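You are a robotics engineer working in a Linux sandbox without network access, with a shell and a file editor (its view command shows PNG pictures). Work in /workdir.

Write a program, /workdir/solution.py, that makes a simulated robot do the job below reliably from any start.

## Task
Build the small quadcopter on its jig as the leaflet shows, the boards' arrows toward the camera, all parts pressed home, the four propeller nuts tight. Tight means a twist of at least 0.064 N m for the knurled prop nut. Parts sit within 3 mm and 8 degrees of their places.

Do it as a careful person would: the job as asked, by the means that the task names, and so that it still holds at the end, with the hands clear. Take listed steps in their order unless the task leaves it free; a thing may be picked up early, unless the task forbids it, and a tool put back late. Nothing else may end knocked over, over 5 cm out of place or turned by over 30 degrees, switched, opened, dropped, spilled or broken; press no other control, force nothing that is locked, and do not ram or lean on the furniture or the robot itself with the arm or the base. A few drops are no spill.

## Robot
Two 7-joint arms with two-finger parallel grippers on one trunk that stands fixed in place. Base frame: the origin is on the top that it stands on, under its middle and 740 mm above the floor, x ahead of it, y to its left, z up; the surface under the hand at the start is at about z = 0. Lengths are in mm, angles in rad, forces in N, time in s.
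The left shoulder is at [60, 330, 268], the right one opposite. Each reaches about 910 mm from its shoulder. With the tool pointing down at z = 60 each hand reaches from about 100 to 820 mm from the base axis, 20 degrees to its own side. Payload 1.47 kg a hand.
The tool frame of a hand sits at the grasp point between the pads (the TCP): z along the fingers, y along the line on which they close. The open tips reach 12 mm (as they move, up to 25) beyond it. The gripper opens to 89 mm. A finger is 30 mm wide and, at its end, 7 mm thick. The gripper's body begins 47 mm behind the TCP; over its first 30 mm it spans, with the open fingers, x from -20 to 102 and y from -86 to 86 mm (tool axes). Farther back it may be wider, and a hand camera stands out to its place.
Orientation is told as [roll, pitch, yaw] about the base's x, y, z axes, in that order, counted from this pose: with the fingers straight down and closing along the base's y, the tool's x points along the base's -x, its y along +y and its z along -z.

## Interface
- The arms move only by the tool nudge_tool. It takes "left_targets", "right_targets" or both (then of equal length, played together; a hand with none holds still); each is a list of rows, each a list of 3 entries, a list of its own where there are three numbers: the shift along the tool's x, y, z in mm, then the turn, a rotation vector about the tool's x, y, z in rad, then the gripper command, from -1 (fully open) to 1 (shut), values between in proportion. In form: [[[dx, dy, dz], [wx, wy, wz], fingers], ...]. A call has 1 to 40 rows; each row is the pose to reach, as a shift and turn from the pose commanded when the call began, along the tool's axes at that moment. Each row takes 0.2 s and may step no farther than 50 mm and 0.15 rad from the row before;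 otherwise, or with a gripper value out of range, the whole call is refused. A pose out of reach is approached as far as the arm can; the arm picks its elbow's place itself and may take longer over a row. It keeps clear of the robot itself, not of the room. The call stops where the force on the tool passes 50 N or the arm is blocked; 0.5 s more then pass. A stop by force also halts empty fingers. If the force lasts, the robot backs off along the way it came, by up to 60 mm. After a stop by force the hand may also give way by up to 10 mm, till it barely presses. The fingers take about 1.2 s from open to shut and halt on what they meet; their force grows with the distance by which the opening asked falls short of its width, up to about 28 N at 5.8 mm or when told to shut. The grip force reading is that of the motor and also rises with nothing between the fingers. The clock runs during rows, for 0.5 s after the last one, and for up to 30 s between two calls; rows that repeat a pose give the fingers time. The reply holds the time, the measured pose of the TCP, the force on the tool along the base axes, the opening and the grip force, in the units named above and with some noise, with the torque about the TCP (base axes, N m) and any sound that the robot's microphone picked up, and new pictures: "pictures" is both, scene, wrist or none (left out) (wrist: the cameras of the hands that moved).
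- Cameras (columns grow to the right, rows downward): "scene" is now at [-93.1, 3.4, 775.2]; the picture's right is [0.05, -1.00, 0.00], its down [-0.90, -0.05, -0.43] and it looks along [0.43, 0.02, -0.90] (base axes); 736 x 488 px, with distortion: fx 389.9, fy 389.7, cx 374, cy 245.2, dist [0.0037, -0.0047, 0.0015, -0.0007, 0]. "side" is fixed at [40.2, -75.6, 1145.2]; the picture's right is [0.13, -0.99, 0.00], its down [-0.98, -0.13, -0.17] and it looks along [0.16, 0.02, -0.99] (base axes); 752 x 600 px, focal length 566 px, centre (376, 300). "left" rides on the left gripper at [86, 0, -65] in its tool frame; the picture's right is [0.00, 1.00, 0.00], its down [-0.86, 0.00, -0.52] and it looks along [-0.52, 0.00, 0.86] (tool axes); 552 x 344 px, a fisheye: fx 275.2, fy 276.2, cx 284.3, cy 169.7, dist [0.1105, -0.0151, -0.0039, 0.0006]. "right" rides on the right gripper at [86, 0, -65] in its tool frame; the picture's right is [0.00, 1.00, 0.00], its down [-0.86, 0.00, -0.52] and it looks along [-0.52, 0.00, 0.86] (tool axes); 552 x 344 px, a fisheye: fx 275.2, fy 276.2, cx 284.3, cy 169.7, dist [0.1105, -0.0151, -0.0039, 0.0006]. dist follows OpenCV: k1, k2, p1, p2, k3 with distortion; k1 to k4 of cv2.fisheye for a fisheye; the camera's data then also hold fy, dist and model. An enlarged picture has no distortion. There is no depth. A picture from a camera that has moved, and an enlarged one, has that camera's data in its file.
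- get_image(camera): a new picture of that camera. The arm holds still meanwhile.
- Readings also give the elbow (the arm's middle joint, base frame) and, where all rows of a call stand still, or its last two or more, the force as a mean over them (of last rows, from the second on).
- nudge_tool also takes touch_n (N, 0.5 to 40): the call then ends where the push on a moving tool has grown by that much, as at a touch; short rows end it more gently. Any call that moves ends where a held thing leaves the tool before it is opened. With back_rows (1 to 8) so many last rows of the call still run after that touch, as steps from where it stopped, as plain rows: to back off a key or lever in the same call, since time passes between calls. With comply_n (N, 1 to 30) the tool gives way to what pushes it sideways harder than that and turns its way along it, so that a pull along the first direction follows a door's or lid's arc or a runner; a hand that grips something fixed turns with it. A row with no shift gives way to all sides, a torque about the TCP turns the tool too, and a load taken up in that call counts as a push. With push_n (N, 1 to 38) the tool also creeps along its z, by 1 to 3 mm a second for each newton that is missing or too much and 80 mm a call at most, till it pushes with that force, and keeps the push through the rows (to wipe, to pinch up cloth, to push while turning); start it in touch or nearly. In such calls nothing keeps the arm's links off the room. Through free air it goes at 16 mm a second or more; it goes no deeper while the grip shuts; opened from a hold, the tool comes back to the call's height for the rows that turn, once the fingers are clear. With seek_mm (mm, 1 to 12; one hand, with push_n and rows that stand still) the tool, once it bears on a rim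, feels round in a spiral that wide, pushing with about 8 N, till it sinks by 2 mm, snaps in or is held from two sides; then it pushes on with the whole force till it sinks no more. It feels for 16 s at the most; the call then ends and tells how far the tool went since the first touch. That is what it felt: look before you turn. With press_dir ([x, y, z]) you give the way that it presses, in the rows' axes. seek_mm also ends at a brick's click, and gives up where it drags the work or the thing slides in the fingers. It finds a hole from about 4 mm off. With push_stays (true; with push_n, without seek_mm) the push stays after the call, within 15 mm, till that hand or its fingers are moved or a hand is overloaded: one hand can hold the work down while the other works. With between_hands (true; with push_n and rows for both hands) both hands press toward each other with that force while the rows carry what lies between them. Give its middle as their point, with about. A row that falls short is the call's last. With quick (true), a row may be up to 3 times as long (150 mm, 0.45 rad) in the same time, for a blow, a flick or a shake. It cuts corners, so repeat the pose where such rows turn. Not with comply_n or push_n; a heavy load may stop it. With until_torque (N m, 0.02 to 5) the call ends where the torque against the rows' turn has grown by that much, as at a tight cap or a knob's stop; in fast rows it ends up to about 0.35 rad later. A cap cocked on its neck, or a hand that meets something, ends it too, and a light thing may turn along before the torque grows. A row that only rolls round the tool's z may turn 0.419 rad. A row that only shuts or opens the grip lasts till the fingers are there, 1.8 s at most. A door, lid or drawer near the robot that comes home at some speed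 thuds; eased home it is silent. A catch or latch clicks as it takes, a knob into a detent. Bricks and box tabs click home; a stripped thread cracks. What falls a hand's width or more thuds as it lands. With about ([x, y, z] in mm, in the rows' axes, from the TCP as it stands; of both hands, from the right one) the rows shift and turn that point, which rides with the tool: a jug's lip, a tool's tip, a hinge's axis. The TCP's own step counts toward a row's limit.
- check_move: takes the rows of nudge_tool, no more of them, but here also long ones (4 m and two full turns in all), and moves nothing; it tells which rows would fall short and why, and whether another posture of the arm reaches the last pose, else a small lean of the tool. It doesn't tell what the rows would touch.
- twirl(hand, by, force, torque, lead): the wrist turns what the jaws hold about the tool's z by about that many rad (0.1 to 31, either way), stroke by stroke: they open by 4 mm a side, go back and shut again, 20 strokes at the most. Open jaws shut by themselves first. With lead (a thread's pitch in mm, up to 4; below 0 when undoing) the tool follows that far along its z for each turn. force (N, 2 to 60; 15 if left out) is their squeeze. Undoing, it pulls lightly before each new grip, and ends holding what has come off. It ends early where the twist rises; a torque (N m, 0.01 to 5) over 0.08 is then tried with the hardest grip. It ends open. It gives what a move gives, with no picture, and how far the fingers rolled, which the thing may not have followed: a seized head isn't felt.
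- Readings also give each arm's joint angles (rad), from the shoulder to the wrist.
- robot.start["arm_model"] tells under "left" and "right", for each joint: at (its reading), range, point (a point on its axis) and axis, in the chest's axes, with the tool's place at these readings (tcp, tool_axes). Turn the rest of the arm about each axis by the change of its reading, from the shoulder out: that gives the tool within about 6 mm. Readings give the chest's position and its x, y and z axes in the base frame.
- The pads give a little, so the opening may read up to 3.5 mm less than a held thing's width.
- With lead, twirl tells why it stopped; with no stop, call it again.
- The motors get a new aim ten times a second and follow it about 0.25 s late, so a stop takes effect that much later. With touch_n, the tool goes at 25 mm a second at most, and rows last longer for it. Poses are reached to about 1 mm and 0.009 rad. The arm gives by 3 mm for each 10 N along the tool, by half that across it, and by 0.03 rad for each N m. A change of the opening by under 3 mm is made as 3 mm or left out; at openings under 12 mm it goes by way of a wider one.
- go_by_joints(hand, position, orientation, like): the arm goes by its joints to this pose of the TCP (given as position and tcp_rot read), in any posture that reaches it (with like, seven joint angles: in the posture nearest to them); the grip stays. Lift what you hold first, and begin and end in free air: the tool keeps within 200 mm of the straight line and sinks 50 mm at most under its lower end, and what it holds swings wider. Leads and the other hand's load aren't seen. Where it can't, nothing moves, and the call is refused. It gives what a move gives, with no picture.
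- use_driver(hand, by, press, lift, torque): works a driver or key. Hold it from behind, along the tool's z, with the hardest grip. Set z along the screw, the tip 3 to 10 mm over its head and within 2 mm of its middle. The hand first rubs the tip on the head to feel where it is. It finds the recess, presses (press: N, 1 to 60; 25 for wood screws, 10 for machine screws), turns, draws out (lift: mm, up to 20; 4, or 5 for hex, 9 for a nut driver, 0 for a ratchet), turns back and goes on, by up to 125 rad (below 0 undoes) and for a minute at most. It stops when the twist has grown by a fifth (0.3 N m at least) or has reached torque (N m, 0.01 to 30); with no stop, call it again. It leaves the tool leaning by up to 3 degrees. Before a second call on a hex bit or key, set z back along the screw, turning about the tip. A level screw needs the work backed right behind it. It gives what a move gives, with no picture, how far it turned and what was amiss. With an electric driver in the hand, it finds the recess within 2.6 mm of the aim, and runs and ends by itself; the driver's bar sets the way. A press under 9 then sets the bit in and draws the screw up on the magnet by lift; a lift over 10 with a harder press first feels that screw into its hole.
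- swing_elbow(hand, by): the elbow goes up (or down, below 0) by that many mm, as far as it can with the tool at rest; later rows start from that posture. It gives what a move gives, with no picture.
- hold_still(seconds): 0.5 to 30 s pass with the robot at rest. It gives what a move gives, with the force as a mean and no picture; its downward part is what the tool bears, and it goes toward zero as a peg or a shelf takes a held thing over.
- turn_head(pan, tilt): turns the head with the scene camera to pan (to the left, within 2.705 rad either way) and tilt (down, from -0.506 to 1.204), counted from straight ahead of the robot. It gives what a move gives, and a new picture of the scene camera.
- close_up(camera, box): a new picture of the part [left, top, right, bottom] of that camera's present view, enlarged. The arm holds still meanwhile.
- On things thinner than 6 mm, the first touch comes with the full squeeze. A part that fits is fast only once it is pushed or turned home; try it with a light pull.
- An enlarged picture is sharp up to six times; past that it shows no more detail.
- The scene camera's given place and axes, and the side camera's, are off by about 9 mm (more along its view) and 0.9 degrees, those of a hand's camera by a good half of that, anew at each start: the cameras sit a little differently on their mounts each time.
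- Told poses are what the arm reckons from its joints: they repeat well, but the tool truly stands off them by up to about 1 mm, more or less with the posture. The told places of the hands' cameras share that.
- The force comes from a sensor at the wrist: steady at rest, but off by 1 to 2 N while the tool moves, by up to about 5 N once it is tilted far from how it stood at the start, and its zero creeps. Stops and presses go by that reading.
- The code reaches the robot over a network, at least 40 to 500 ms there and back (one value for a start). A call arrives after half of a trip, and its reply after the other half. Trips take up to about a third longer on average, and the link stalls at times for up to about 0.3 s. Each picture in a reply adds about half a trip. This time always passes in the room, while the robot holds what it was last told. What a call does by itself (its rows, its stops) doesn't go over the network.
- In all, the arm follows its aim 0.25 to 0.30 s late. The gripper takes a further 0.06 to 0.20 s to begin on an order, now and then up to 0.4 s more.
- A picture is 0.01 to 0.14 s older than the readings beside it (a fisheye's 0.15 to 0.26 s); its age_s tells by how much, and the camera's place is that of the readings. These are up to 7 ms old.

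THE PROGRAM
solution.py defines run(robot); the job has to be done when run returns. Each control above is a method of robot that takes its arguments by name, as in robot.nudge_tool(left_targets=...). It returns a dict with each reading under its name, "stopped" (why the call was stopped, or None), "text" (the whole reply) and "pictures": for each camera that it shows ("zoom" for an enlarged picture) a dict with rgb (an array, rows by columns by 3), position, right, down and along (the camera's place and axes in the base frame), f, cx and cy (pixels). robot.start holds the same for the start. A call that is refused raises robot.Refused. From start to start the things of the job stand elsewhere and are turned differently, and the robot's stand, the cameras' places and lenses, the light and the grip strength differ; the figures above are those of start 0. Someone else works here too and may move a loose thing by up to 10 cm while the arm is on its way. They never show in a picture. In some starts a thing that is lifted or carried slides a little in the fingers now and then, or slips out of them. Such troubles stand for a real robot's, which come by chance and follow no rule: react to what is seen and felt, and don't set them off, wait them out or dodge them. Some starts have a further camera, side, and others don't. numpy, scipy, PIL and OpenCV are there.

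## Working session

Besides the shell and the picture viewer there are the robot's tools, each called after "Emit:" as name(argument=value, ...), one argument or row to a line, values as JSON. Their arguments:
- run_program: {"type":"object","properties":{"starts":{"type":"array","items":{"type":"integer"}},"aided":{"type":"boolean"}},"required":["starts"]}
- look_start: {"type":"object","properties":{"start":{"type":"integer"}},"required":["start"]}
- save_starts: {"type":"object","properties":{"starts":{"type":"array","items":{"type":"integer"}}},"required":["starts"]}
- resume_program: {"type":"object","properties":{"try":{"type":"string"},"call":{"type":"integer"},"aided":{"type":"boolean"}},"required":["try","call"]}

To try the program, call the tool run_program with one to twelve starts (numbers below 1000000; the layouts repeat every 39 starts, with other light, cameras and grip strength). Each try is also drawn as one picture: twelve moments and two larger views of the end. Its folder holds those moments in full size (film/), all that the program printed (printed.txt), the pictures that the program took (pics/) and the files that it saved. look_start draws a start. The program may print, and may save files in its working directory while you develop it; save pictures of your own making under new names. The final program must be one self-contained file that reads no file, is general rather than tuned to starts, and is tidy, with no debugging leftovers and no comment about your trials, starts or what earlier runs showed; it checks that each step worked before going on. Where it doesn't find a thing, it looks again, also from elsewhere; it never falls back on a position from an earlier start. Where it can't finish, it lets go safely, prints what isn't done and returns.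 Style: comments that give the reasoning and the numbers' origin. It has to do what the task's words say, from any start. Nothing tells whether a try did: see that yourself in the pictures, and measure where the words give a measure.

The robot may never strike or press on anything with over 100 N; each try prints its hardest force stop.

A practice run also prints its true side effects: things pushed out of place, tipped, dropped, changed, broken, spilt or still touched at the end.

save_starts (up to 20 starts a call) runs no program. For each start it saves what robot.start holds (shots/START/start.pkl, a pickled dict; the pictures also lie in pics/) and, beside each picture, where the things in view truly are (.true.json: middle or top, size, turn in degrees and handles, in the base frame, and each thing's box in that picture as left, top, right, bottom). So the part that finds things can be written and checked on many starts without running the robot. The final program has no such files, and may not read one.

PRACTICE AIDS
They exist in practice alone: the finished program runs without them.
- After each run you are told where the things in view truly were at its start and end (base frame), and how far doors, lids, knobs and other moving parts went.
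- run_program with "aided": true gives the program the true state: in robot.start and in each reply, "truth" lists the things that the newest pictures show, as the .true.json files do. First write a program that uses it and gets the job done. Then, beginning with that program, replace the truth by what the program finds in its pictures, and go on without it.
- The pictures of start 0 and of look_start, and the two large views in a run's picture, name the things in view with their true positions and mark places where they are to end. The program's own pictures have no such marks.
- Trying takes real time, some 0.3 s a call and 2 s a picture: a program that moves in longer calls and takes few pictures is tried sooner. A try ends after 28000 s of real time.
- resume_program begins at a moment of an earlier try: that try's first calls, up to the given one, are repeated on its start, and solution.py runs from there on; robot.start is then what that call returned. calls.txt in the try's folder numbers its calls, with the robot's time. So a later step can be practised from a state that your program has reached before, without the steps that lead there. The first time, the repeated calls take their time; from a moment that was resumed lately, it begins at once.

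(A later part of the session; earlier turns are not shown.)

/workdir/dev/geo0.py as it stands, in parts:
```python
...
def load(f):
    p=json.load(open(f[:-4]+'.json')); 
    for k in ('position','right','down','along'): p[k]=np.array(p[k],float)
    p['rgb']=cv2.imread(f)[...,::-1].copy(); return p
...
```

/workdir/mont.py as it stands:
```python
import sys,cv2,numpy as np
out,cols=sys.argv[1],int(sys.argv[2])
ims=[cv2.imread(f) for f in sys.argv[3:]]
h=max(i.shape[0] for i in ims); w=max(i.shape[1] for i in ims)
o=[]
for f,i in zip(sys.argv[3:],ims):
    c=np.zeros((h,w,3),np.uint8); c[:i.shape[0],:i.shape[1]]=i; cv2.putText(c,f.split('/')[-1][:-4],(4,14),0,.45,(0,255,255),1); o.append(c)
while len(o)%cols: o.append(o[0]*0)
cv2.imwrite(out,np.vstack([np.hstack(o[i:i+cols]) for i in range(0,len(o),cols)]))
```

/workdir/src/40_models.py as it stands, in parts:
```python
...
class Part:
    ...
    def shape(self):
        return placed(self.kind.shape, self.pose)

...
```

```bash
cd /workdir; grep -v "fit measure \|look_round\|fit pick" runs/011_start10/printed.txt | cut -c1-330 | head -190
```

```text
[243 0s 0r] ==== step 6 guard at x 60, y 66 of the frame
[247 403s 10r] next_move left guar[457,452,15]74 cost 3.5 margin 5.0 lean 0.00->0.00 goal [321.85 211.64  21.41] seat (1r)
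[255 415s 22r] pick width 28.4 force 28.2 (12r)
[259 425s 39r]   fit measure_grip 0.76 [ 0.51 -0.16 -0.18  0.02  0.18  0.3 ]
[259 425s 40r]   fit align 0.67 [-0.23  0.06  0.05 -0.02  0.    0.14]
[260 427s 42r]     above err [-0.2   0.13 18.22] F [0.4 0.1 0.2] T [-0.02, 0.06, -0.01] w 28.4 
[261 430s 48r]     touch 8 err [ 0.1  -0.17 11.62] F [ 0.2  0.  -0.2] T [-0.03, -0.01, -0.01] w 28.4 stopped in row 11 (left hand): the force
[262 435s 59r]     touch 24 err [ 0.6   0.13 -0.18] F [0.2 0.2 0.4] T [-0.05, -0.01, -0.01] w 28.0 stopped in row 22 (left hand): the force
[265 438s 64r]   fit insert 0.74 [-0.84 -0.36  1.69 -0.04  0.83 -1.34]
[265 438s 64r] ==== step 7 guard at x 60, y -66 of the frame
[269 441s 78r] next_move left guar[199,227,16]65 cost 7.3 margin 5.0 lean 0.20->0.20 goal [458.02 453.75   0.  ] table (7r)
[277 461s 97r] pick width 29.6 force 27.8 (19r)
[281 468s 107r]   fit measure_grip 0.72 [-0.46 -0.39 -0.04  0.22 -0.3  -0.01]
[290 478s 124r] next_move left guar[459,454,16]65 cost 3.4 margin 5.0 lean 0.01->0.00 goal [350.68 340.46  21.41] seat (0r)
[298 490s 135r] pick width 29.2 force 28.4 (12r)
[302 494s 142r]   fit measure_grip 0.70 [-0.16 -0.24  0.83 -0.03  0.3  -0.1 ]
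[302 494s 143r]   fit align 0.76 [-0.31 -0.06 -0.59 -0.03 -0.01  0.12]
[303 496s 145r]     above err [-0.45 -0.14 17.79] F [0.4 0.3 0. ] T [-0.06, 0.05, 0.0] w 29.2 
[304 501s 155r]     touch 8 err [ 0.35 -0.04  1.39] F [0.3 0.3 0.5] T [-0.07, -0.01, 0.0] w 29.2 stopped in row 20 (left hand): the force
[305 504s 162r]     touch 24 err [ 1.15  0.26 -0.71] F [-0.5  0.   2.5] T [0.02, 0.01, -0.01] w 29.2 stopped in row 12 (left hand): the force
[308 507s 168r]   fit insert 0.78 [ 0.16 -0.7   1.22 -0.16  0.25 -1.19]
[308 507s 168r] ==== step 8 guard at x -60, y -66 of the frame
[319 513s 199r] take_in_scene ante[216,-149,7]51 ante[226,-155,11]49 ante[516,258,11]48 ante[412,-247,7]45 ante[569,845,12]41 ante[230,-186,12]35 ante[642,43,7]32 batt[416,129,12]81 batt[215,784,12]45 batt[683,26,12]42 batt[418,567,12]38 batt[228,838,12]38 batt[667,240,12]37 batt[630,30,11]37 batt[301,502,12]31 came[297,909,10]3
[322 531s 212r] next_move left guar[542,600,16]58 cost 3.7 margin 5.0 lean 0.00->0.00 goal [467.79 314.25  21.41] seat (0r)
[330 548s 225r] pick width 29.2 force 27.7 (13r)
[334 554s 232r]   fit measure_grip 0.66 [-0.26 -0.17 -0.32  0.31 -0.02  0.08]
[334 554s 232r]   fit align 0.77 [ 0.49  0.02 -0.04 -0.01  0.    0.04]
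[335 556s 234r]     above err [ 0.72 -0.18 17.78] F [ 0.3 -0.1 -0.3] T [0.0, 0.04, 0.0] w 29.2 
[336 559s 237r]     touch 8 err [ 0.22 -0.38 13.38] F [-0.4  0.1  1.2] T [-0.04, 0.11, 0.01] w 29.2 stopped in row 9 (left hand): the force 
[337 563s 245r]     touch 24 err [0.52 0.52 8.78] F [-1.5  0.3  1. ] T [-0.01, 0.0, -0.01] w 29.2 stopped in row 17 (left hand): the force
[340 566s 250r]   fit insert 0.31 [-0.06  0.03 -0.39  0.11  0.26 -0.18]
[340 566s 250r] ==== step 9 guard at x -60, y 66 of the frame
[351 573s 281r] take_in_scene ante[515,258,11]52 ante[216,-149,7]52 ante[412,-247,7]45 ante[564,834,12]36 ante[230,-186,12]36 ante[642,43,7]32 batt[416,129,12]81 batt[216,786,11]55 batt[416,565,12]43 batt[687,26,12]42 batt[231,852,12]38 batt[630,30,11]37 batt[652,238,12]35 came[298,910,10]33 deck[576,471,7]88 nut[463,-388,7]30 n
[362 608s 325r] next_move left guar[391,592,16]80 cost 3.6 margin 5.0 lean 0.01->0.00 goal [438.96 185.43  21.41] seat (0r)
[370 620s 337r] pick width 29.6 force 28.2 (12r)
[374 630s 351r]   fit measure_grip 0.70 [ 0.72 -0.33  0.22 -0.31  0.39  0.34]
[374 630s 352r]   fit align 0.61 [ 0.33  0.38 -0.23  0.02  0.04 -0.02]
[375 632s 357r]     above err [-0.28  0.26 17.22] F [ 0.2  0.1 -0.6] T [-0.01, 0.04, 0.0] w 29.6 
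[376 635s 362r]     touch 8 err [ 0.72  0.26 14.52] F [-0.4  0.6  0.4] T [-0.08, 0.02, -0.01] w 29.6 stopped in row 8 (left hand): the force 
[377 639s 373r]     touch 24 err [0.72 0.26 9.02] F [ 0.5  0.8 -0.6] T [-0.01, 0.0, -0.01] w 30.4 stopped in row 17 (left hand): the force
[380 642s 379r]   fit insert 0.29 [-0.    0.13 -0.12  0.16 -0.11  0.03]
[380 642s 380r] ==== step 10 teal propeller at x 60, y 66 of the frame
[384 645s 389r] next_move left teal[429,-16,20]81 cost 7.5 margin 5.0 lean 0.00->0.00 goal [321.85 211.64  37.41] seat (0r)
[392 657s 402r] pick width 13.6 force 28.1 (13r)
[396 661s 412r]   fit measure_grip 0.96 [-0.08 -0.35  0.6  -0.01 -0.08 -0.  ]
[396 661s 412r]   fit align 0.47 [-0.27 -0.11  0.7  -0.28 -0.08 -0.07]
[397 664s 415r]     above err [-0.23 -0.41 19.57] F [ 0.5  0.1 -0.1] T [-0.01, 0.08, 0.0] w 13.6 
[398 669s 426r]     touch 8 err [ 0.27  0.29 -1.63] F [0.2 0.8 0.4] T [-0.08, 0.02, 0.0] w 13.6 stopped in row 25 (left hand): the force
[399 672s 433r]     touch 24 err [ 0.37  0.29 -1.73] F [0.1 0.5 0.4] T [-0.06, -0.01, 0.0] w 13.6 stopped in row 9 (left hand): the force 
[402 675s 439r]   fit insert 0.85 [-0.3  -0.11 -0.96  0.06  0.06  0.  ]
[402 675s 439r] ==== step 11 orange propeller at x 60, y -66 of the frame
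[406 678s 446r] next_move left oran[429,34,20]76 cost 7.6 margin 5.0 lean 0.00->0.00 goal [350.68 340.46  37.41] seat (0r)
[414 688s 459r] pick width 13.6 force 28.5 (13r)
[418 694s 470r]   fit measure_grip 0.93 [ 0.14 -0.42  0.44 -0.02 -0.15 -0.  ]
[418 694s 471r]   fit align 0.75 [ 0.03 -0.81  1.19 -0.04  0.06 -0.65]
[419 697s 475r]     above err [-0.1 -0.6 20.1] F [-0.2  0.5 -0.3] T [-0.08, -0.03, 0.0] w 13.6 
[420 699s 480r]     touch 8 err [ 0.4  0.4 14.3] F [0.  0.4 0.1] T [-0.03, 0.03, 0.0] w 13.6 stopped in row 10 (left hand): the force
[421 705s 496r]     touch 24 err [-0.   0.5 -2. ] F [-0.8  4.   1.4] T [0.07, 0.0, 0.01] w 13.6 stopped in row 25 (left hand): the force
[424 708s 501r]   fit insert 0.95 [ 0.36 -0.34 -0.7   0.04  0.1   0.  ]
[424 708s 501r] ==== step 12 teal propeller at x -60, y -66 of the frame
[428 712s 508r] next_move left teal[429,-66,20]81 cost 7.5 margin 5.0 lean 0.00->0.00 goal [467.79 314.25  37.41] seat (0r)
[436 723s 523r] pick width 13.6 force 27.9 (16r)
[440 730s 536r]   fit measure_grip 0.93 [-0.06 -0.44 -0.2  -0.01 -0.08 -0.  ]
[440 730s 537r]   fit align 0.35 [ 0.05  0.2  -0.21  0.02 -0.01  0.03]
[441 732s 541r]     above err [ 0.02  0.61 19.93] F [ 0.4  0.9 -0.3] T [-0.14, 0.06, 0.01] w 13.6 
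[442 738s 552r]     touch 8 err [0.42 0.11 0.13] F [0.1 0.4 0.8] T [-0.08, 0.04, 0.01] w 13.6 stopped in row 25 (left hand): the force
[443 741s 563r]     touch 24 err [ 0.42 -0.09 -0.27] F [0.5 0.7 0.3] T [-0.1, 0.04, 0.01] w 13.6 stopped in row 11 (left hand): the force
[446 744s 569r]   fit insert 0.91 [ 0.74  0.07 -0.65 -0.    0.04  0.  ]
[446 744s 569r] ==== step 13 orange propeller at x -60, y 66 of the frame
[450 748s 577r] next_move left oran[429,-116,20]85 cost 7.6 margin 5.0 lean 0.00->0.00 goal [438.96 185.43  37.41] seat (0r)
[458 759s 589r] pick width 13.6 force 27.6 (13r)
[462 764s 599r]   fit measure_grip 0.88 [ 0.38 -0.16  0.16 -0.1   0.05  0.  ]
[462 764s 600r]   fit align 0.32 [-0.05 -0.04 -0.    0.13 -0.04 -0.12]
[463 766s 604r]     above err [ 0.1   0.49 19.57] F [-0.1  0.4  0. ] T [-0.05, -0.01, 0.0] w 13.6 
[464 772s 615r]     touch 8 err [ 0.3   0.19 -0.23] F [-0.1  0.6  0.5] T [-0.08, 0.02, 0.0] w 13.6 stopped in row 26 (left hand): the force
[465 775s 625r]     touch 24 err [ 0.5  -0.21 -0.63] F [-1.4 -0.5  0.8] T [-0.08, 0.04, 0.0] w 13.6 stopped in row 10 (left hand): the force
[468 778s 633r]   fit insert 0.86 [ 0.75 -0.18 -0.22  0.06  0.15  0.  ]
[468 778s 633r] ==== step 14 nut at x 60, y 66 of the frame
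[472 781s 641r] next_move left nut[313,70,7]80 cost 2.5 margin 5.0 lean 0.00->0.00 goal [321.85 211.64  46.41] seat (1r)
[480 792s 659r] pick width 16.8 force 28.2 (18r)
[484 796s 669r]   fit measure_grip 0.49 [ 0.2   0.48 -0.38  0.    0.09  0.  ]
[484 796s 670r]   fit align 0.51 [ 0.29 -0.31  0.44  0.05  0.13 -0.19]
[485 799s 673r]     above err [-0.16 -0.43 11.03] F [ 0.   0.4 -0.7] T [-0.06, -0.02, 0.01] w 16.8 
[486 802s 678r]     touch 4 err [ 0.34 -0.53  8.13] F [-0.4  0.8  0.3] T [-0.07, -0.03, 0.0] w 16.8 stopped in row 7 (left hand): the force 
[488 863s 850r] twirl ['fingers rolled: 17.628', 'strokes: 7']
[488 863s 850r]     twirl err [-1.86  1.27  5.73] F [ 0.4  0.3 -0.2] T [-0.04, 0.05, 0.01] w 25.6 
[488 863s 850r] [ 1.3  -0.56 -0.99  2.83 -0.7   0.77 -3.05] {'stopped': None, 'time_s': 862.7, 'fingers rolled': 17.628, 'strokes': 7}
[489 933s 1022r] twirl ['fingers rolled: 18.85', 'strokes: 7']
[489 933s 1022r]     twirl err [-1.96  1.77  3.73] F [0.3 0.6 0. ] T [-0.1, 0.03, 0.02] w 25.6 
[489 933s 1022r] [ 1.33 -0.57 -1.02  2.83 -0.72  0.78 -3.06] {'stopped': None, 'time_s': 932.7, 'fingers rolled': 18.85, 'strokes': 7}
[490 957s 1094r] twirl ['fingers rolled: 2.339', 'strokes: 3', 'stopped: the twist at the wrist rose to the torque asked for']
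[490 957s 1094r]     twirl err [-2.26  1.17  3.43] F [-0.1  0.7 -0.1] T [-0.1, -0.03, 0.02] w 25.6 the twist at the wrist rose to the torqu
[490 957s 1094r] [ 1.09 -0.44 -0.76  2.85 -0.49  0.68 -2.11] {'stopped': 'the twist at the wrist rose to the torque asked for', 'time_s': 957.1, 'fingers rolled': 2.339, 'strokes': 3}
[492 958s 1098r]   fit insert 0.75 [-0.15  0.46 -0.84  0.16 -0.05  0.  ]
[492 958s 1098r] ==== step 15 nut at x 60, y -66 of the frame
[495 961s 1107r] next_move left nut[125,-1,7]79 cost 3.9 margin 5.0 lean 0.00->0.00 goal [350.68 340.46  46.41] seat (1r)
[503 972s 1121r] pick width 16.8 force 28.8 (15r)
[507 977s 1133r]   fit measure_grip 0.70 [ 0.27 -0.74 -0.08 -0.09 -0.13  0.  ]
[507 977s 1134r]   fit align 0.49 [-0.09  0.03  0.32  0.01  0.03 -0.24]
[508 980s 1138r]     above err [ 0.39 -0.37 11.61] F [0.5 0.5 0. ] T [-0.05, 0.07, 0.01] w 16.8 
[509 981s 1144r]     touch 4 err [ 0.79 -0.37  7.11] F [-0.4  0.7  0.1] T [-0.07, 0.01, 0.01] w 16.8 stopped in row 6 (left hand): the force 
[511 1042s 1317r] twirl ['fingers rolled: 16.93', 'strokes: 6']
[511 1042s 1317r]     twirl err [-1.11  0.33  4.51] F [ 0.   0.3 -0.1] T [-0.04, -0.01, 0.01] w 26.8 
[511 1042s 1317r] [ 0.88 -0.55 -1.01  2.82 -0.71  0.78 -3.06] {'stopped': None, 'time_s': 1042.3, 'fingers rolled': 16.93, 'strokes': 6}
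[512 1102s 1487r] twirl ['fingers rolled: 15.708', 'strokes: 6']
[512 1102s 1487r]     twirl err [-0.01 -0.07  1.41] F [-0.1  0.4 -0.3] T [-0.06, -0.02, 0.02] w 25.6 
[512 1102s 1487r] [ 0.89 -0.54 -1.02  2.82 -0.72  0.77 -3.06] {'stopped': None, 'time_s': 1102.2, 'fingers rolled': 15.708, 'strokes': 6}
[513 1137s 1591r] twirl ['fingers rolled: 5.253', 'strokes: 4', 'stopped: the twist at the wrist rose to the torque asked for']
[513 1137s 1591r]     twirl err [-0.11  0.03  0.51] F [ 0.3  0.3 -0.1] T [-0.04, 0.03, 0.01] w 25.6 the twist at the wrist rose to the torqu
[513 1137s 1591r] [ 0.49 -0.36 -0.58  2.85 -0.37  0.64 -1.79] {'stopped': 'the twist at the wrist rose to the torque asked for', 'time_s': 1137.0, 'fingers rolled': 5.253, 'strokes': 4}
[515 1138s 1595r]   fit insert 0.77 [-0.64 -0.46  1.81 -0.14  0.26 -0.  ]
[515 1138s 1595r] ==== step 16 nut at x -60, y -66 of the frame
[518 1140s 1603r] next_move left nut[310,127,7]78 cost 2.5 margin 5.0 lean 0.00->0.00 goal [467.79 314.25  46.41] seat (2r)
[526 1152s 1619r] pick width 16.0 force 27.7 (16r)
[530 1156s 1631r]   fit measure_grip 0.80 [ 0.24 -0.39  0.17 -0.03 -0.07  0.  ]
[530 1156s 1632r]   fit align 0.57 [-0.29 -0.03  0.58  0.03  0.03 -0.19]
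[531 1159s 1637r]     above err [ 0.79 -0.69 11.39] F [-0.1  0.6 -0.2] T [-0.08, -0.05, 0.02] w 16.0 
[532 1161s 1644r]     touch 4 err [ 0.29 -0.29  6.99] F [-0.1  0.6  0. ] T [-0.03, 0.02, 0.02] w 16.0 stopped in row 8 (left hand): the force 
[534 1222s 1802r] twirl ['fingers rolled: 16.406', 'strokes: 6']
[534 1222s 1802r]     twirl err [ 0.29 -0.09  6.19] F [ 0.   0.5 -0.1] T [-0.06, -0.02, 0.02] w 25.6 
[534 1222s 1802r] [-0.04  0.04  0.07  2.47 -0.02  0.62 -2.7 ] {'stopped': None, 'time_s': 1221.5, 'fingers rolled': 16.406, 'strokes': 6}
[535 1291s 1950r] twirl ['fingers rolled: 18.85', 'strokes: 7']
[535 1291s 1950r]     twirl err [-0.11  0.51  3.79] F [-0.2  0.2 -0.1] T [-0.02, -0.05, 0.03] w 25.6 
[535 1291s 1950r] [-0.04  0.04  0.08  2.48  0.    0.61 -2.72] {'stopped': None, 'time_s': 1291.2, 'fingers rolled': 18.85, 'strokes': 7}
[536 1315s 1993r] twirl ['fingers rolled: 2.339', 'strokes: 3', 'stopped: the twist at the wrist rose to the torque asked for']
[536 1315s 1993r]     twirl err [-0.71 -0.49  2.79] F [ 0.1  0.4 -0.2] T [-0.05, 0.0, 0.01] w 26.0 the twist at the wrist rose to the torqu
[536 1315s 1993r] [-0.01  0.04  0.05  2.48  0.    0.6  -1.5 ] {'stopped': 'the twist at the wrist rose to the torque asked for', 'time_s': 1315.0, 'fingers rolled': 2.339, 'strokes': 3}
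[538 1316s 1995r]   fit insert 0.75 [-0.18  0.05  0.68 -0.1  -0.68  0.  ]
[538 1316s 1995r] ==== step 17 nut at x -60, y 66 of the frame
[541 1319s 2008r] next_move none (7r)
nut at x -60, y 66 of the frame: the nut cannot be gripped
[544 1328s 2024r] next_move none (8r)
nut at x -60, y 66 of the frame: the nut cannot be gripped
[547 1338s 2040r] next_move none (9r)
nut at x -60, y 66 of the frame: the nut cannot be gripped
[550 1349s 2056r] next_move none (8r)
nut at x -60, y 66 of the frame: the nut cannot be gripped
nut at x -60, y 66 of the frame: the nut cannot be made out
[570 1394s 2121r] hand_eye (array([-0.51,  3.31,  3.34, -0.05,  0.11,  0.07]), array([393.88, 263.22,  21.41]), np.float64(167.49)) (26r)
nut at x -60, y 66 of the frame: the nut is not where it was
[583 1432s 2168r] take_in_scene ante[515,258,11]54 ante[411,-246,7]44 ante[568,846,12]43 ante[224,-152,11]42 ante[642,44,7]32 ante[208,-203,7]32 batt[417,129,12]64 batt[218,795,12]44 batt[649,238,12]42 batt[687,26,12]42 batt[416,566,12]40 batt[234,866,12]38 batt[628,21,11]37 deck[576,470,7]89 nut[379,361,7]87 nut[72,97,7]83 nut[
nut at x -60, y 66 of the frame: the nut is not where it was
nut at x -60, y 66 of the frame: the nut is not where it was
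[591 1460s 2202r] next_move left nut[71,98,7]82 cost 5.0 margin 5.0 lean 0.00->0.00 goal [438.14 185.79  46.41] seat (0r)
nut at x -60, y 66 of the frame: the left arm finds no way
[594 1462s 2210r] next_move left nut[71,98,7]82 cost 5.2 margin 5.0 lean 0.00->0.00 goal [438.14 185.79  46.41] seat (1r)
[602 1472s 2223r] pick width 16.8 force 27.9 (13r)
[606 1477s 2234r]   fit measure_grip 0.42 [-0.39 -0.22  0.13 -0.   -0.12  0.  ]
[606 1477s 2235r]   fit align 0.53 [-0.58  0.26  1.04  0.04 -0.03  0.09]
[607 1480s 2238r]     above err [-0.29 -0.13 11.27] F [ 0.3  0.1 -0.2] T [-0.01, 0.03, 0.03] w 16.4 
[608 1483s 2246r]     touch 4 err [0.11 0.07 1.87] F [0.5 0.6 0.4] T [-0.06, 0.03, 0.04] w 16.4 stopped in row 14 (left hand): the force
[610 1552s 2394r] twirl ['fingers rolled: 19.024', 'strokes: 7']
[610 1552s 2394r]     twirl err [ 0.61  0.17 -0.63] F [ 0.4 -0.1 -0.4] T [0.03, 0.04, 0.03] w 25.6 
[610 1552s 2394r] [ 0.14  0.05  0.23  2.48 -0.03  0.6  -2.62] {'stopped': None, 'time_s': 1552.4, 'fingers rolled': 19.024, 'strokes': 7}
[611 1612s 2512r] twirl ['fingers rolled: 15.708', 'strokes: 6']
[611 1612s 2512r]     twirl err [ 0.51  0.67 -2.13] F [0.3 0.1 0. ] T [0.0, 0.03, 0.04] w 25.6 
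[611 1612s 2512r] [ 0.09  0.06  0.27  2.48 -0.02  0.6  -2.65] {'stopped': None, 'time_s': 1612.4, 'fingers rolled': 15.708, 'strokes': 6}
[612 1636s 2559r] twirl ['fingers rolled: 2.339', 'strokes: 3', 'stopped: the twist at the wrist rose to the torque asked for']
[612 1636s 2559r]     twirl err [ 0.41  0.67 -2.83] F [0.  0.3 0.1] T [-0.03, -0.01, 0.03] w 25.6 the twist at the wrist rose to the torqu
[612 1636s 2559r] [ 0.14  0.05  0.22  2.49 -0.01  0.59 -1.25] {'stopped': 'the twist at the wrist rose to the torque asked for', 'time_s': 1636.1, 'fingers rolled': 2.339, 'strokes': 3}
[614 1638s 2564r]   fit insert 0.68 [-0.15 -0.74  1.07 -0.11  0.07 -0.  ]
[614 1638s 2564r] ==== step 18 deck at x 0, y 0 of the frame
[617 1640s 2571r] next_move left deck[576,471,6]83 cost 2.5 margin 5.0 lean 0.00->0.00 goal [393.88 263.22  57.61] seat (0r)
[625 1651s 2583r] pick width 36.0 force 27.5 (12r)
[629 1657s 2593r]   fit measure_grip 0.84 [ 0.16  0.52 -0.8  -0.06  0.04  0.08]
[629 1657s 2594r]   fit align 0.56 [-0.26 -0.04  0.65  0.05 -0.17 -0.18]
[630 1660s 2599r]     above err [-0.15 -0.42  9.49] F [0.5 0.2 0. ] T [-0.02, 0.06, 0.04] w 36.0 
[631 1663s 2607r]     touch 8 err [ 0.05 -0.12  0.99] F [-0.2  0.5  1.2] T [-0.05, 0.0, 0.03] w 36.0 stopped in row 13 (left hand): the force
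[632 1666s 2616r] nudge_tool ['heard: snap']
[632 1666s 2616r]     touch 24 err [-0.65  0.08 -0.11] F [-0.9  0.4  1.6] T [-0.02, 0.08, 0.04] w 36.0 stopped in row 10 (left hand): the force
[635 1668s 2623r]   fit insert 0.91 [-0.08  0.22 -0.11 -0.34  0.34 -0.4 ]
[635 1668s 2623r] ==== step 19 battery at x 0, y 0 of the frame
[638 1671s 2631r] next_move none (1r)
battery at x 0, y 0 of the frame: the battery cannot be gripped
[641 1675s 2638r] next_move none (1r)
battery at x 0, y 0 of the frame: the battery cannot be gripped
[644 1678s 2646r] next_move none (1r)
battery at x 0, y 0 of the frame: the battery cannot be gripped
[647 1681s 2653r] next_move none (1r)
battery at x 0, y 0 of the frame: the battery cannot be gripped
[650 1684s 2659r] next_move none (1r)
battery at x 0, y 0 of the frame: the battery cannot be gripped
[653 1686s 2666r] next_move none (1r)
battery at x 0, y 0 of the frame: the battery cannot be gripped
[656 1690s 2674r] next_move none (1r)
battery at x 0, y 0 of the frame: the battery cannot be gripped
[659 1693s 2682r] next_move none (1r)
battery at x 0, y 0 of the frame: the battery cannot be gripped
[662 1696s 2690r] next_move none (1r)
battery at x 0, y 0 of the frame: the battery cannot be gripped
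```

View /workdir/runs/011_start10/film.png

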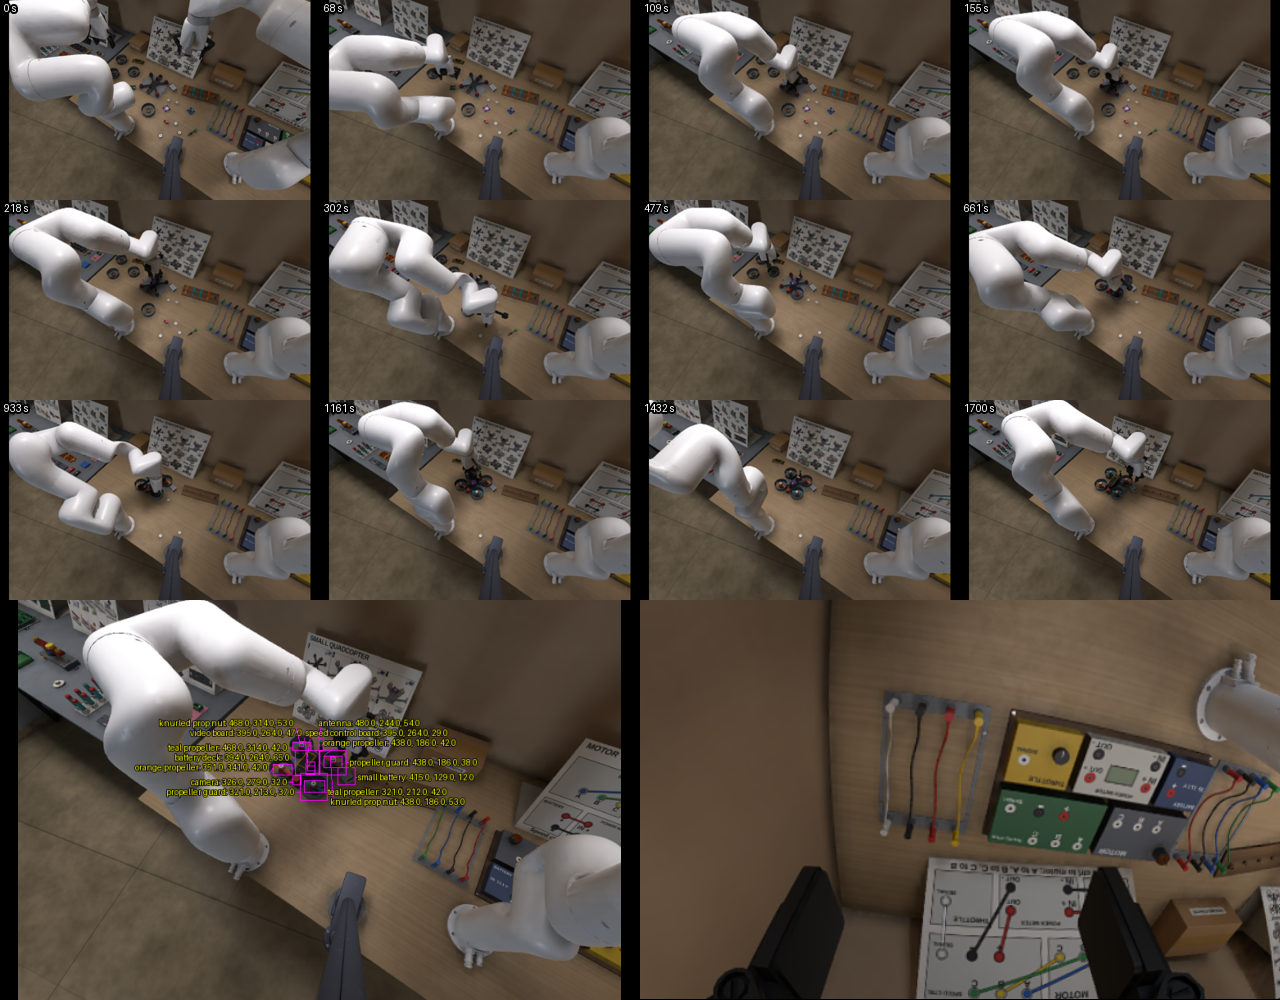

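```bash
cd /workdir/runs/011_start10 && ls film; python3 ../../mont.py ../../v/a.png 4 dbg/0259_align.jpg dbg/0265_insert.jpg dbg/0334_align.jpg dbg/0340_insert.jpg dbg/0374_align.jpg dbg/0380_insert.jpg dbg/0446_insert.jpg dbg/0468_insert.jpg; grep -n "^\[5[5-9]" printed.txt | cut -c1-260 | head -40
```

```text
00_0s.png
01_68s.png
02_109s.png
03_155s.png
04_218s.png
05_302s.png
06_477s.png
07_661s.png
08_933s.png
09_1161s.png
10_1432s.png
11_1700s.png
183:[550 1349s 2048r]   fit measure 0.59 [ 0.29 -0.06 -0.   -0.01  0.04  0.  ]
184:[550 1349s 2056r] next_move none (8r)
186:[552 1359s 2062r] look_round left [377. 166.   7.] batt[416,129,12]69 nut[370,167,7]39 (1r)
187:[553 1359s 2063r]   fit measure 0.51 [-0.19  0.09 -0.05  0.    0.04  0.  ]
188:[555 1364s 2068r]   fit measure 0.43 [-0.15  0.07 -0.   -0.01 -0.02  0.  ]
189:[557 1366s 2070r]   fit measure 0.41 [-0.19 -0.23 -0.01  0.01  0.01  0.  ]
190:[559 1371s 2074r]   fit measure 0.42 [-0.22 -0.16 -0.02  0.    0.04 -0.  ]
192:[570 1394s 2121r] hand_eye (array([-0.51,  3.31,  3.34, -0.05,  0.11,  0.07]), array([393.88, 263.22,  21.41]), np.float64(167.49)) (26r)
193:[572 1427s 2141r] look_round right [ 463. -388.    7.]  (2r)
195:[583 1432s 2168r] take_in_scene ante[515,258,11]54 ante[411,-246,7]44 ante[568,846,12]43 ante[224,-152,11]42 ante[642,44,7]32 ante[208,-203,7]32 batt[417,129,12]64 batt[218,795,12]44 batt[649,238,12]42 batt[687,26,12]42 batt[416,566,12]40 batt[234,866,12]3
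196:[585 1452s 2186r] look_round left [379. 361.   7.] nut[504,334,7]81 (2r)
198:[587 1454s 2190r] look_round left [504. 334.   7.] nut[413,356,7]35 (3r)
200:[590 1460s 2200r] look_round left [72. 97.  7.] nut[72,98,7]82 (2r)
201:[591 1460s 2202r]   fit measure 0.79 [ 0.13 -0.06 -0.05  0.06 -0.02  0.  ]
202:[591 1460s 2202r] next_move left nut[71,98,7]82 cost 5.0 margin 5.0 lean 0.00->0.00 goal [438.14 185.79  46.41] seat (0r)
204:[593 1462s 2207r] look_round left [71. 98.  7.] nut[72,99,7]82 (2r)
205:[594 1462s 2209r]   fit measure 0.74 [ 0.28  0.03  0.01  0.03 -0.   -0.  ]
206:[594 1462s 2210r] next_move left nut[71,98,7]82 cost 5.2 margin 5.0 lean 0.00->0.00 goal [438.14 185.79  46.41] seat (1r)
207:[598 1466s 2215r]   fit pick 0.83 [-0.19 -0.08 -0.06 -0.01 -0.01  0.  ]
```

View /workdir/v/a.png

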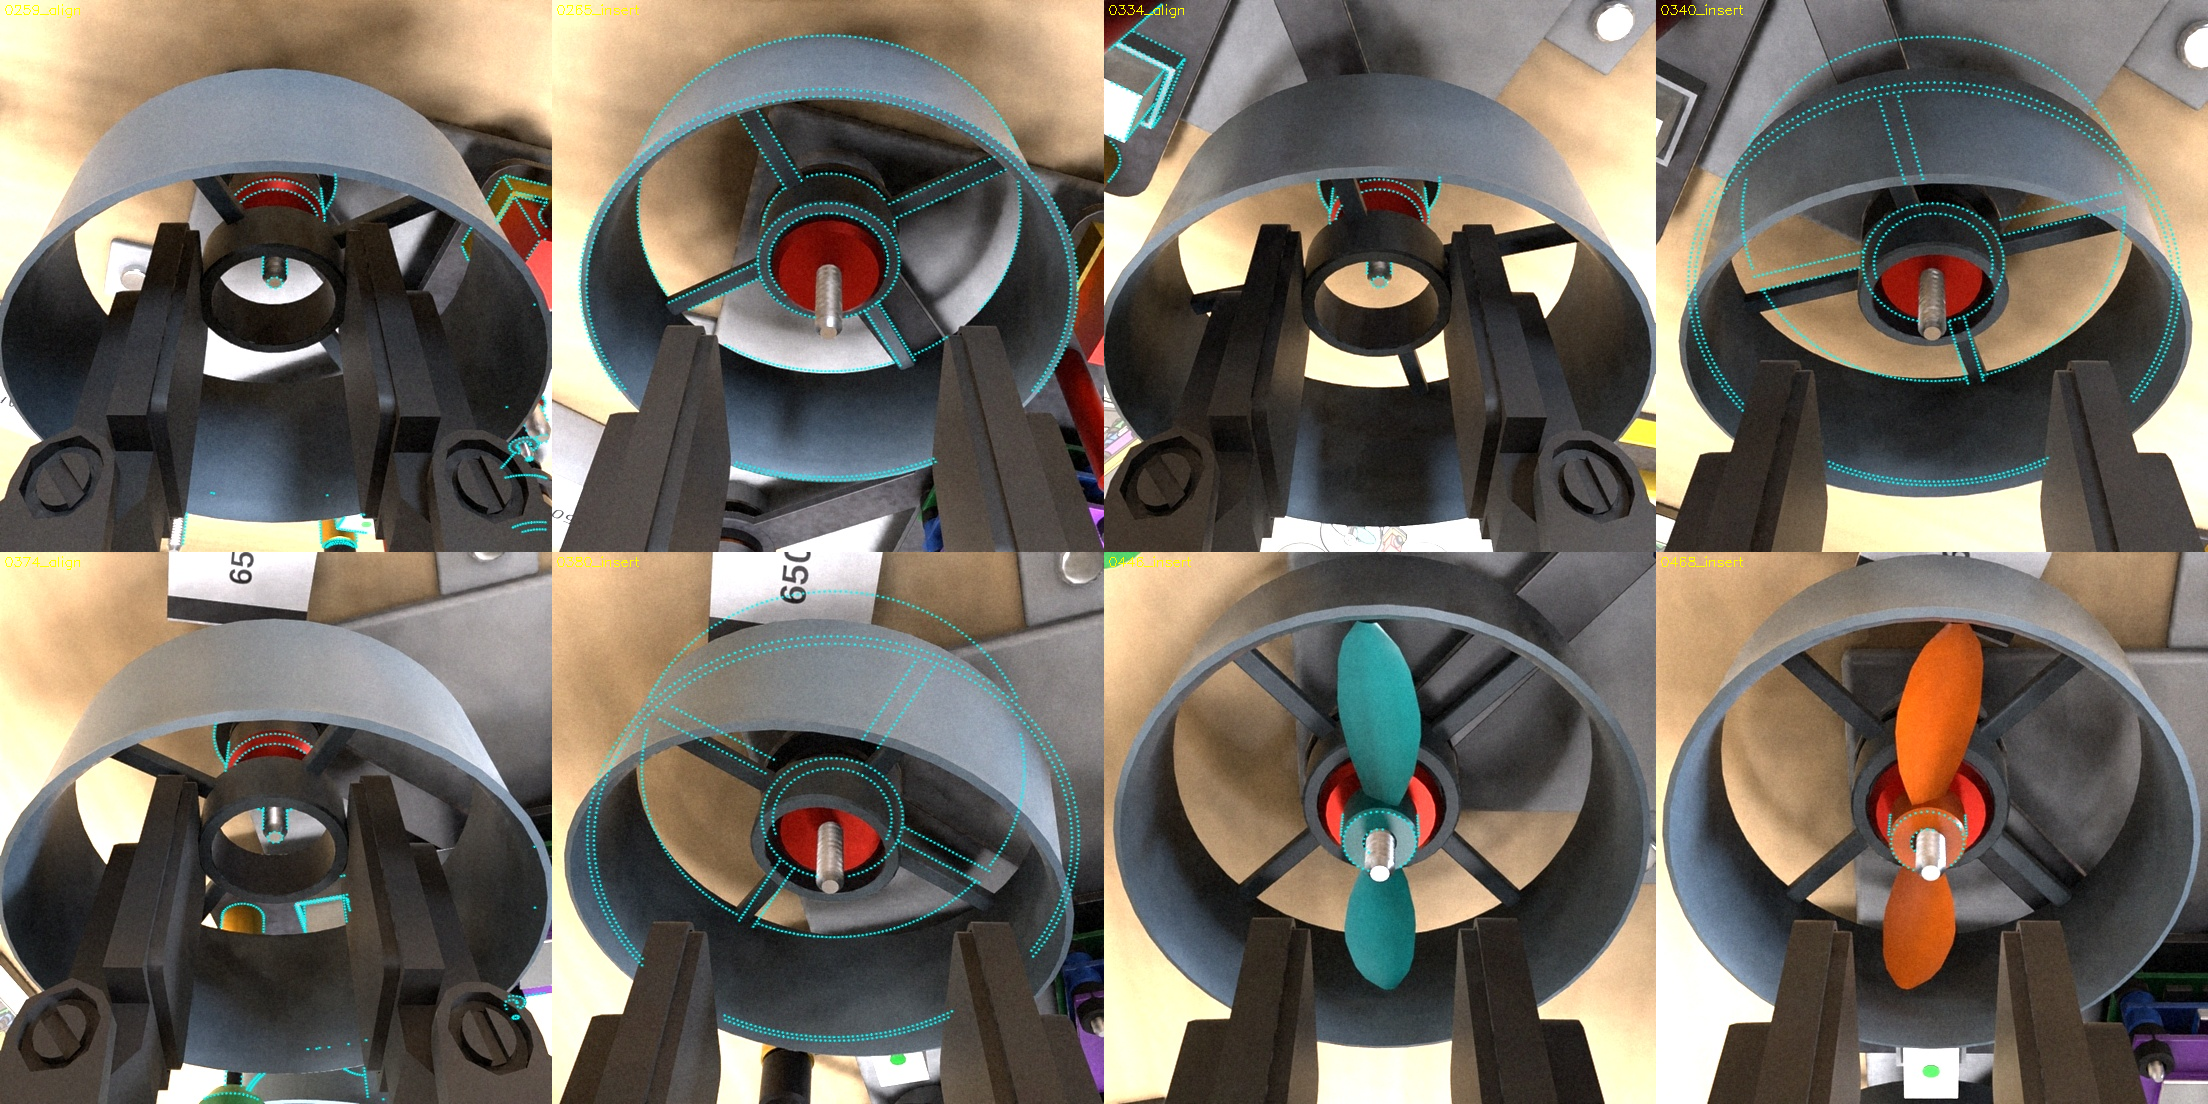

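```bash
cd /workdir && python3 - <<'E'
import cv2,numpy as np,json
a=[cv2.imread(f'runs/011_start10/film/{n}.png') for n in ('00_0s','09_1161s','10_1432s','11_1700s')]
print(a[0].shape)
h,w=a[0].shape[:2]
cv2.imwrite('v/a.png',np.hstack([cv2.resize(x[h//4:h*7//8,w*5//8:],None,fx=1.5,fy=1.5) for x in a]))
t=json.load(open('shots/10/pics/000_scene.true.json')) if 0 else None
E
ls shots/10/pics; head -c 700 shots/10/pics/*scene.true.json; sed -n '568,574p' runs/011_start10/calls.txt | cut -c1-200; wc -l runs/011_start10/calls.txt
```

```text
(400, 640, 3)
000_left.json
000_left.png
000_left.true.json
000_right.json
000_right.png
000_right.true.json
000_scene.json
000_scene.png
000_scene.true.json
000_side.json
000_side.png
000_side.true.json
{"time_s": 0.0, "things": [{"name": "speed control board", "centre": [329.0, 403.0, 5.0], "size": [38.0, 38.0, 9.0], "yaw": 20.0, "tilt": 0, "foot_top_z": [0.0, 9.0], "box": [296, 207, 309, 220]}, {"name": "flight control board", "centre": [286.0, -33.0, 5.0], "size": [38.0, 38.0, 9.0], "yaw": 55.0, "tilt": 0, "foot_top_z": [0.0, 9.0], "box": [434, 262, 454, 280]}, {"name": "video board", "centre": [250.0, 122.0, 5.0], "size": [38.0, 38.0, 9.0], "yaw": -128.0, "tilt": 0, "foot_top_z": [0.0, 9.0], "box": [375, 256, 394, 274]}, {"name": "orange propeller", "centre": [428.0, 35.0, 20.0], "size": [76.0, 15.0, 9.0], "yaw": 0.0, "tilt": 0, "foot_top_z": [15.0, 24.0], "box": [428, 208, 438, 229]}, 568 1391.3 s close_up
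569 1394.2 s go_by_joints
570 1394.4 s close_up
571 1426.8 s go_by_joints
572 1427.0 s close_up
573 1429.0 s go_by_joints
574 1432.4 s go_by_joints
665 runs/011_start10/calls.txt
```

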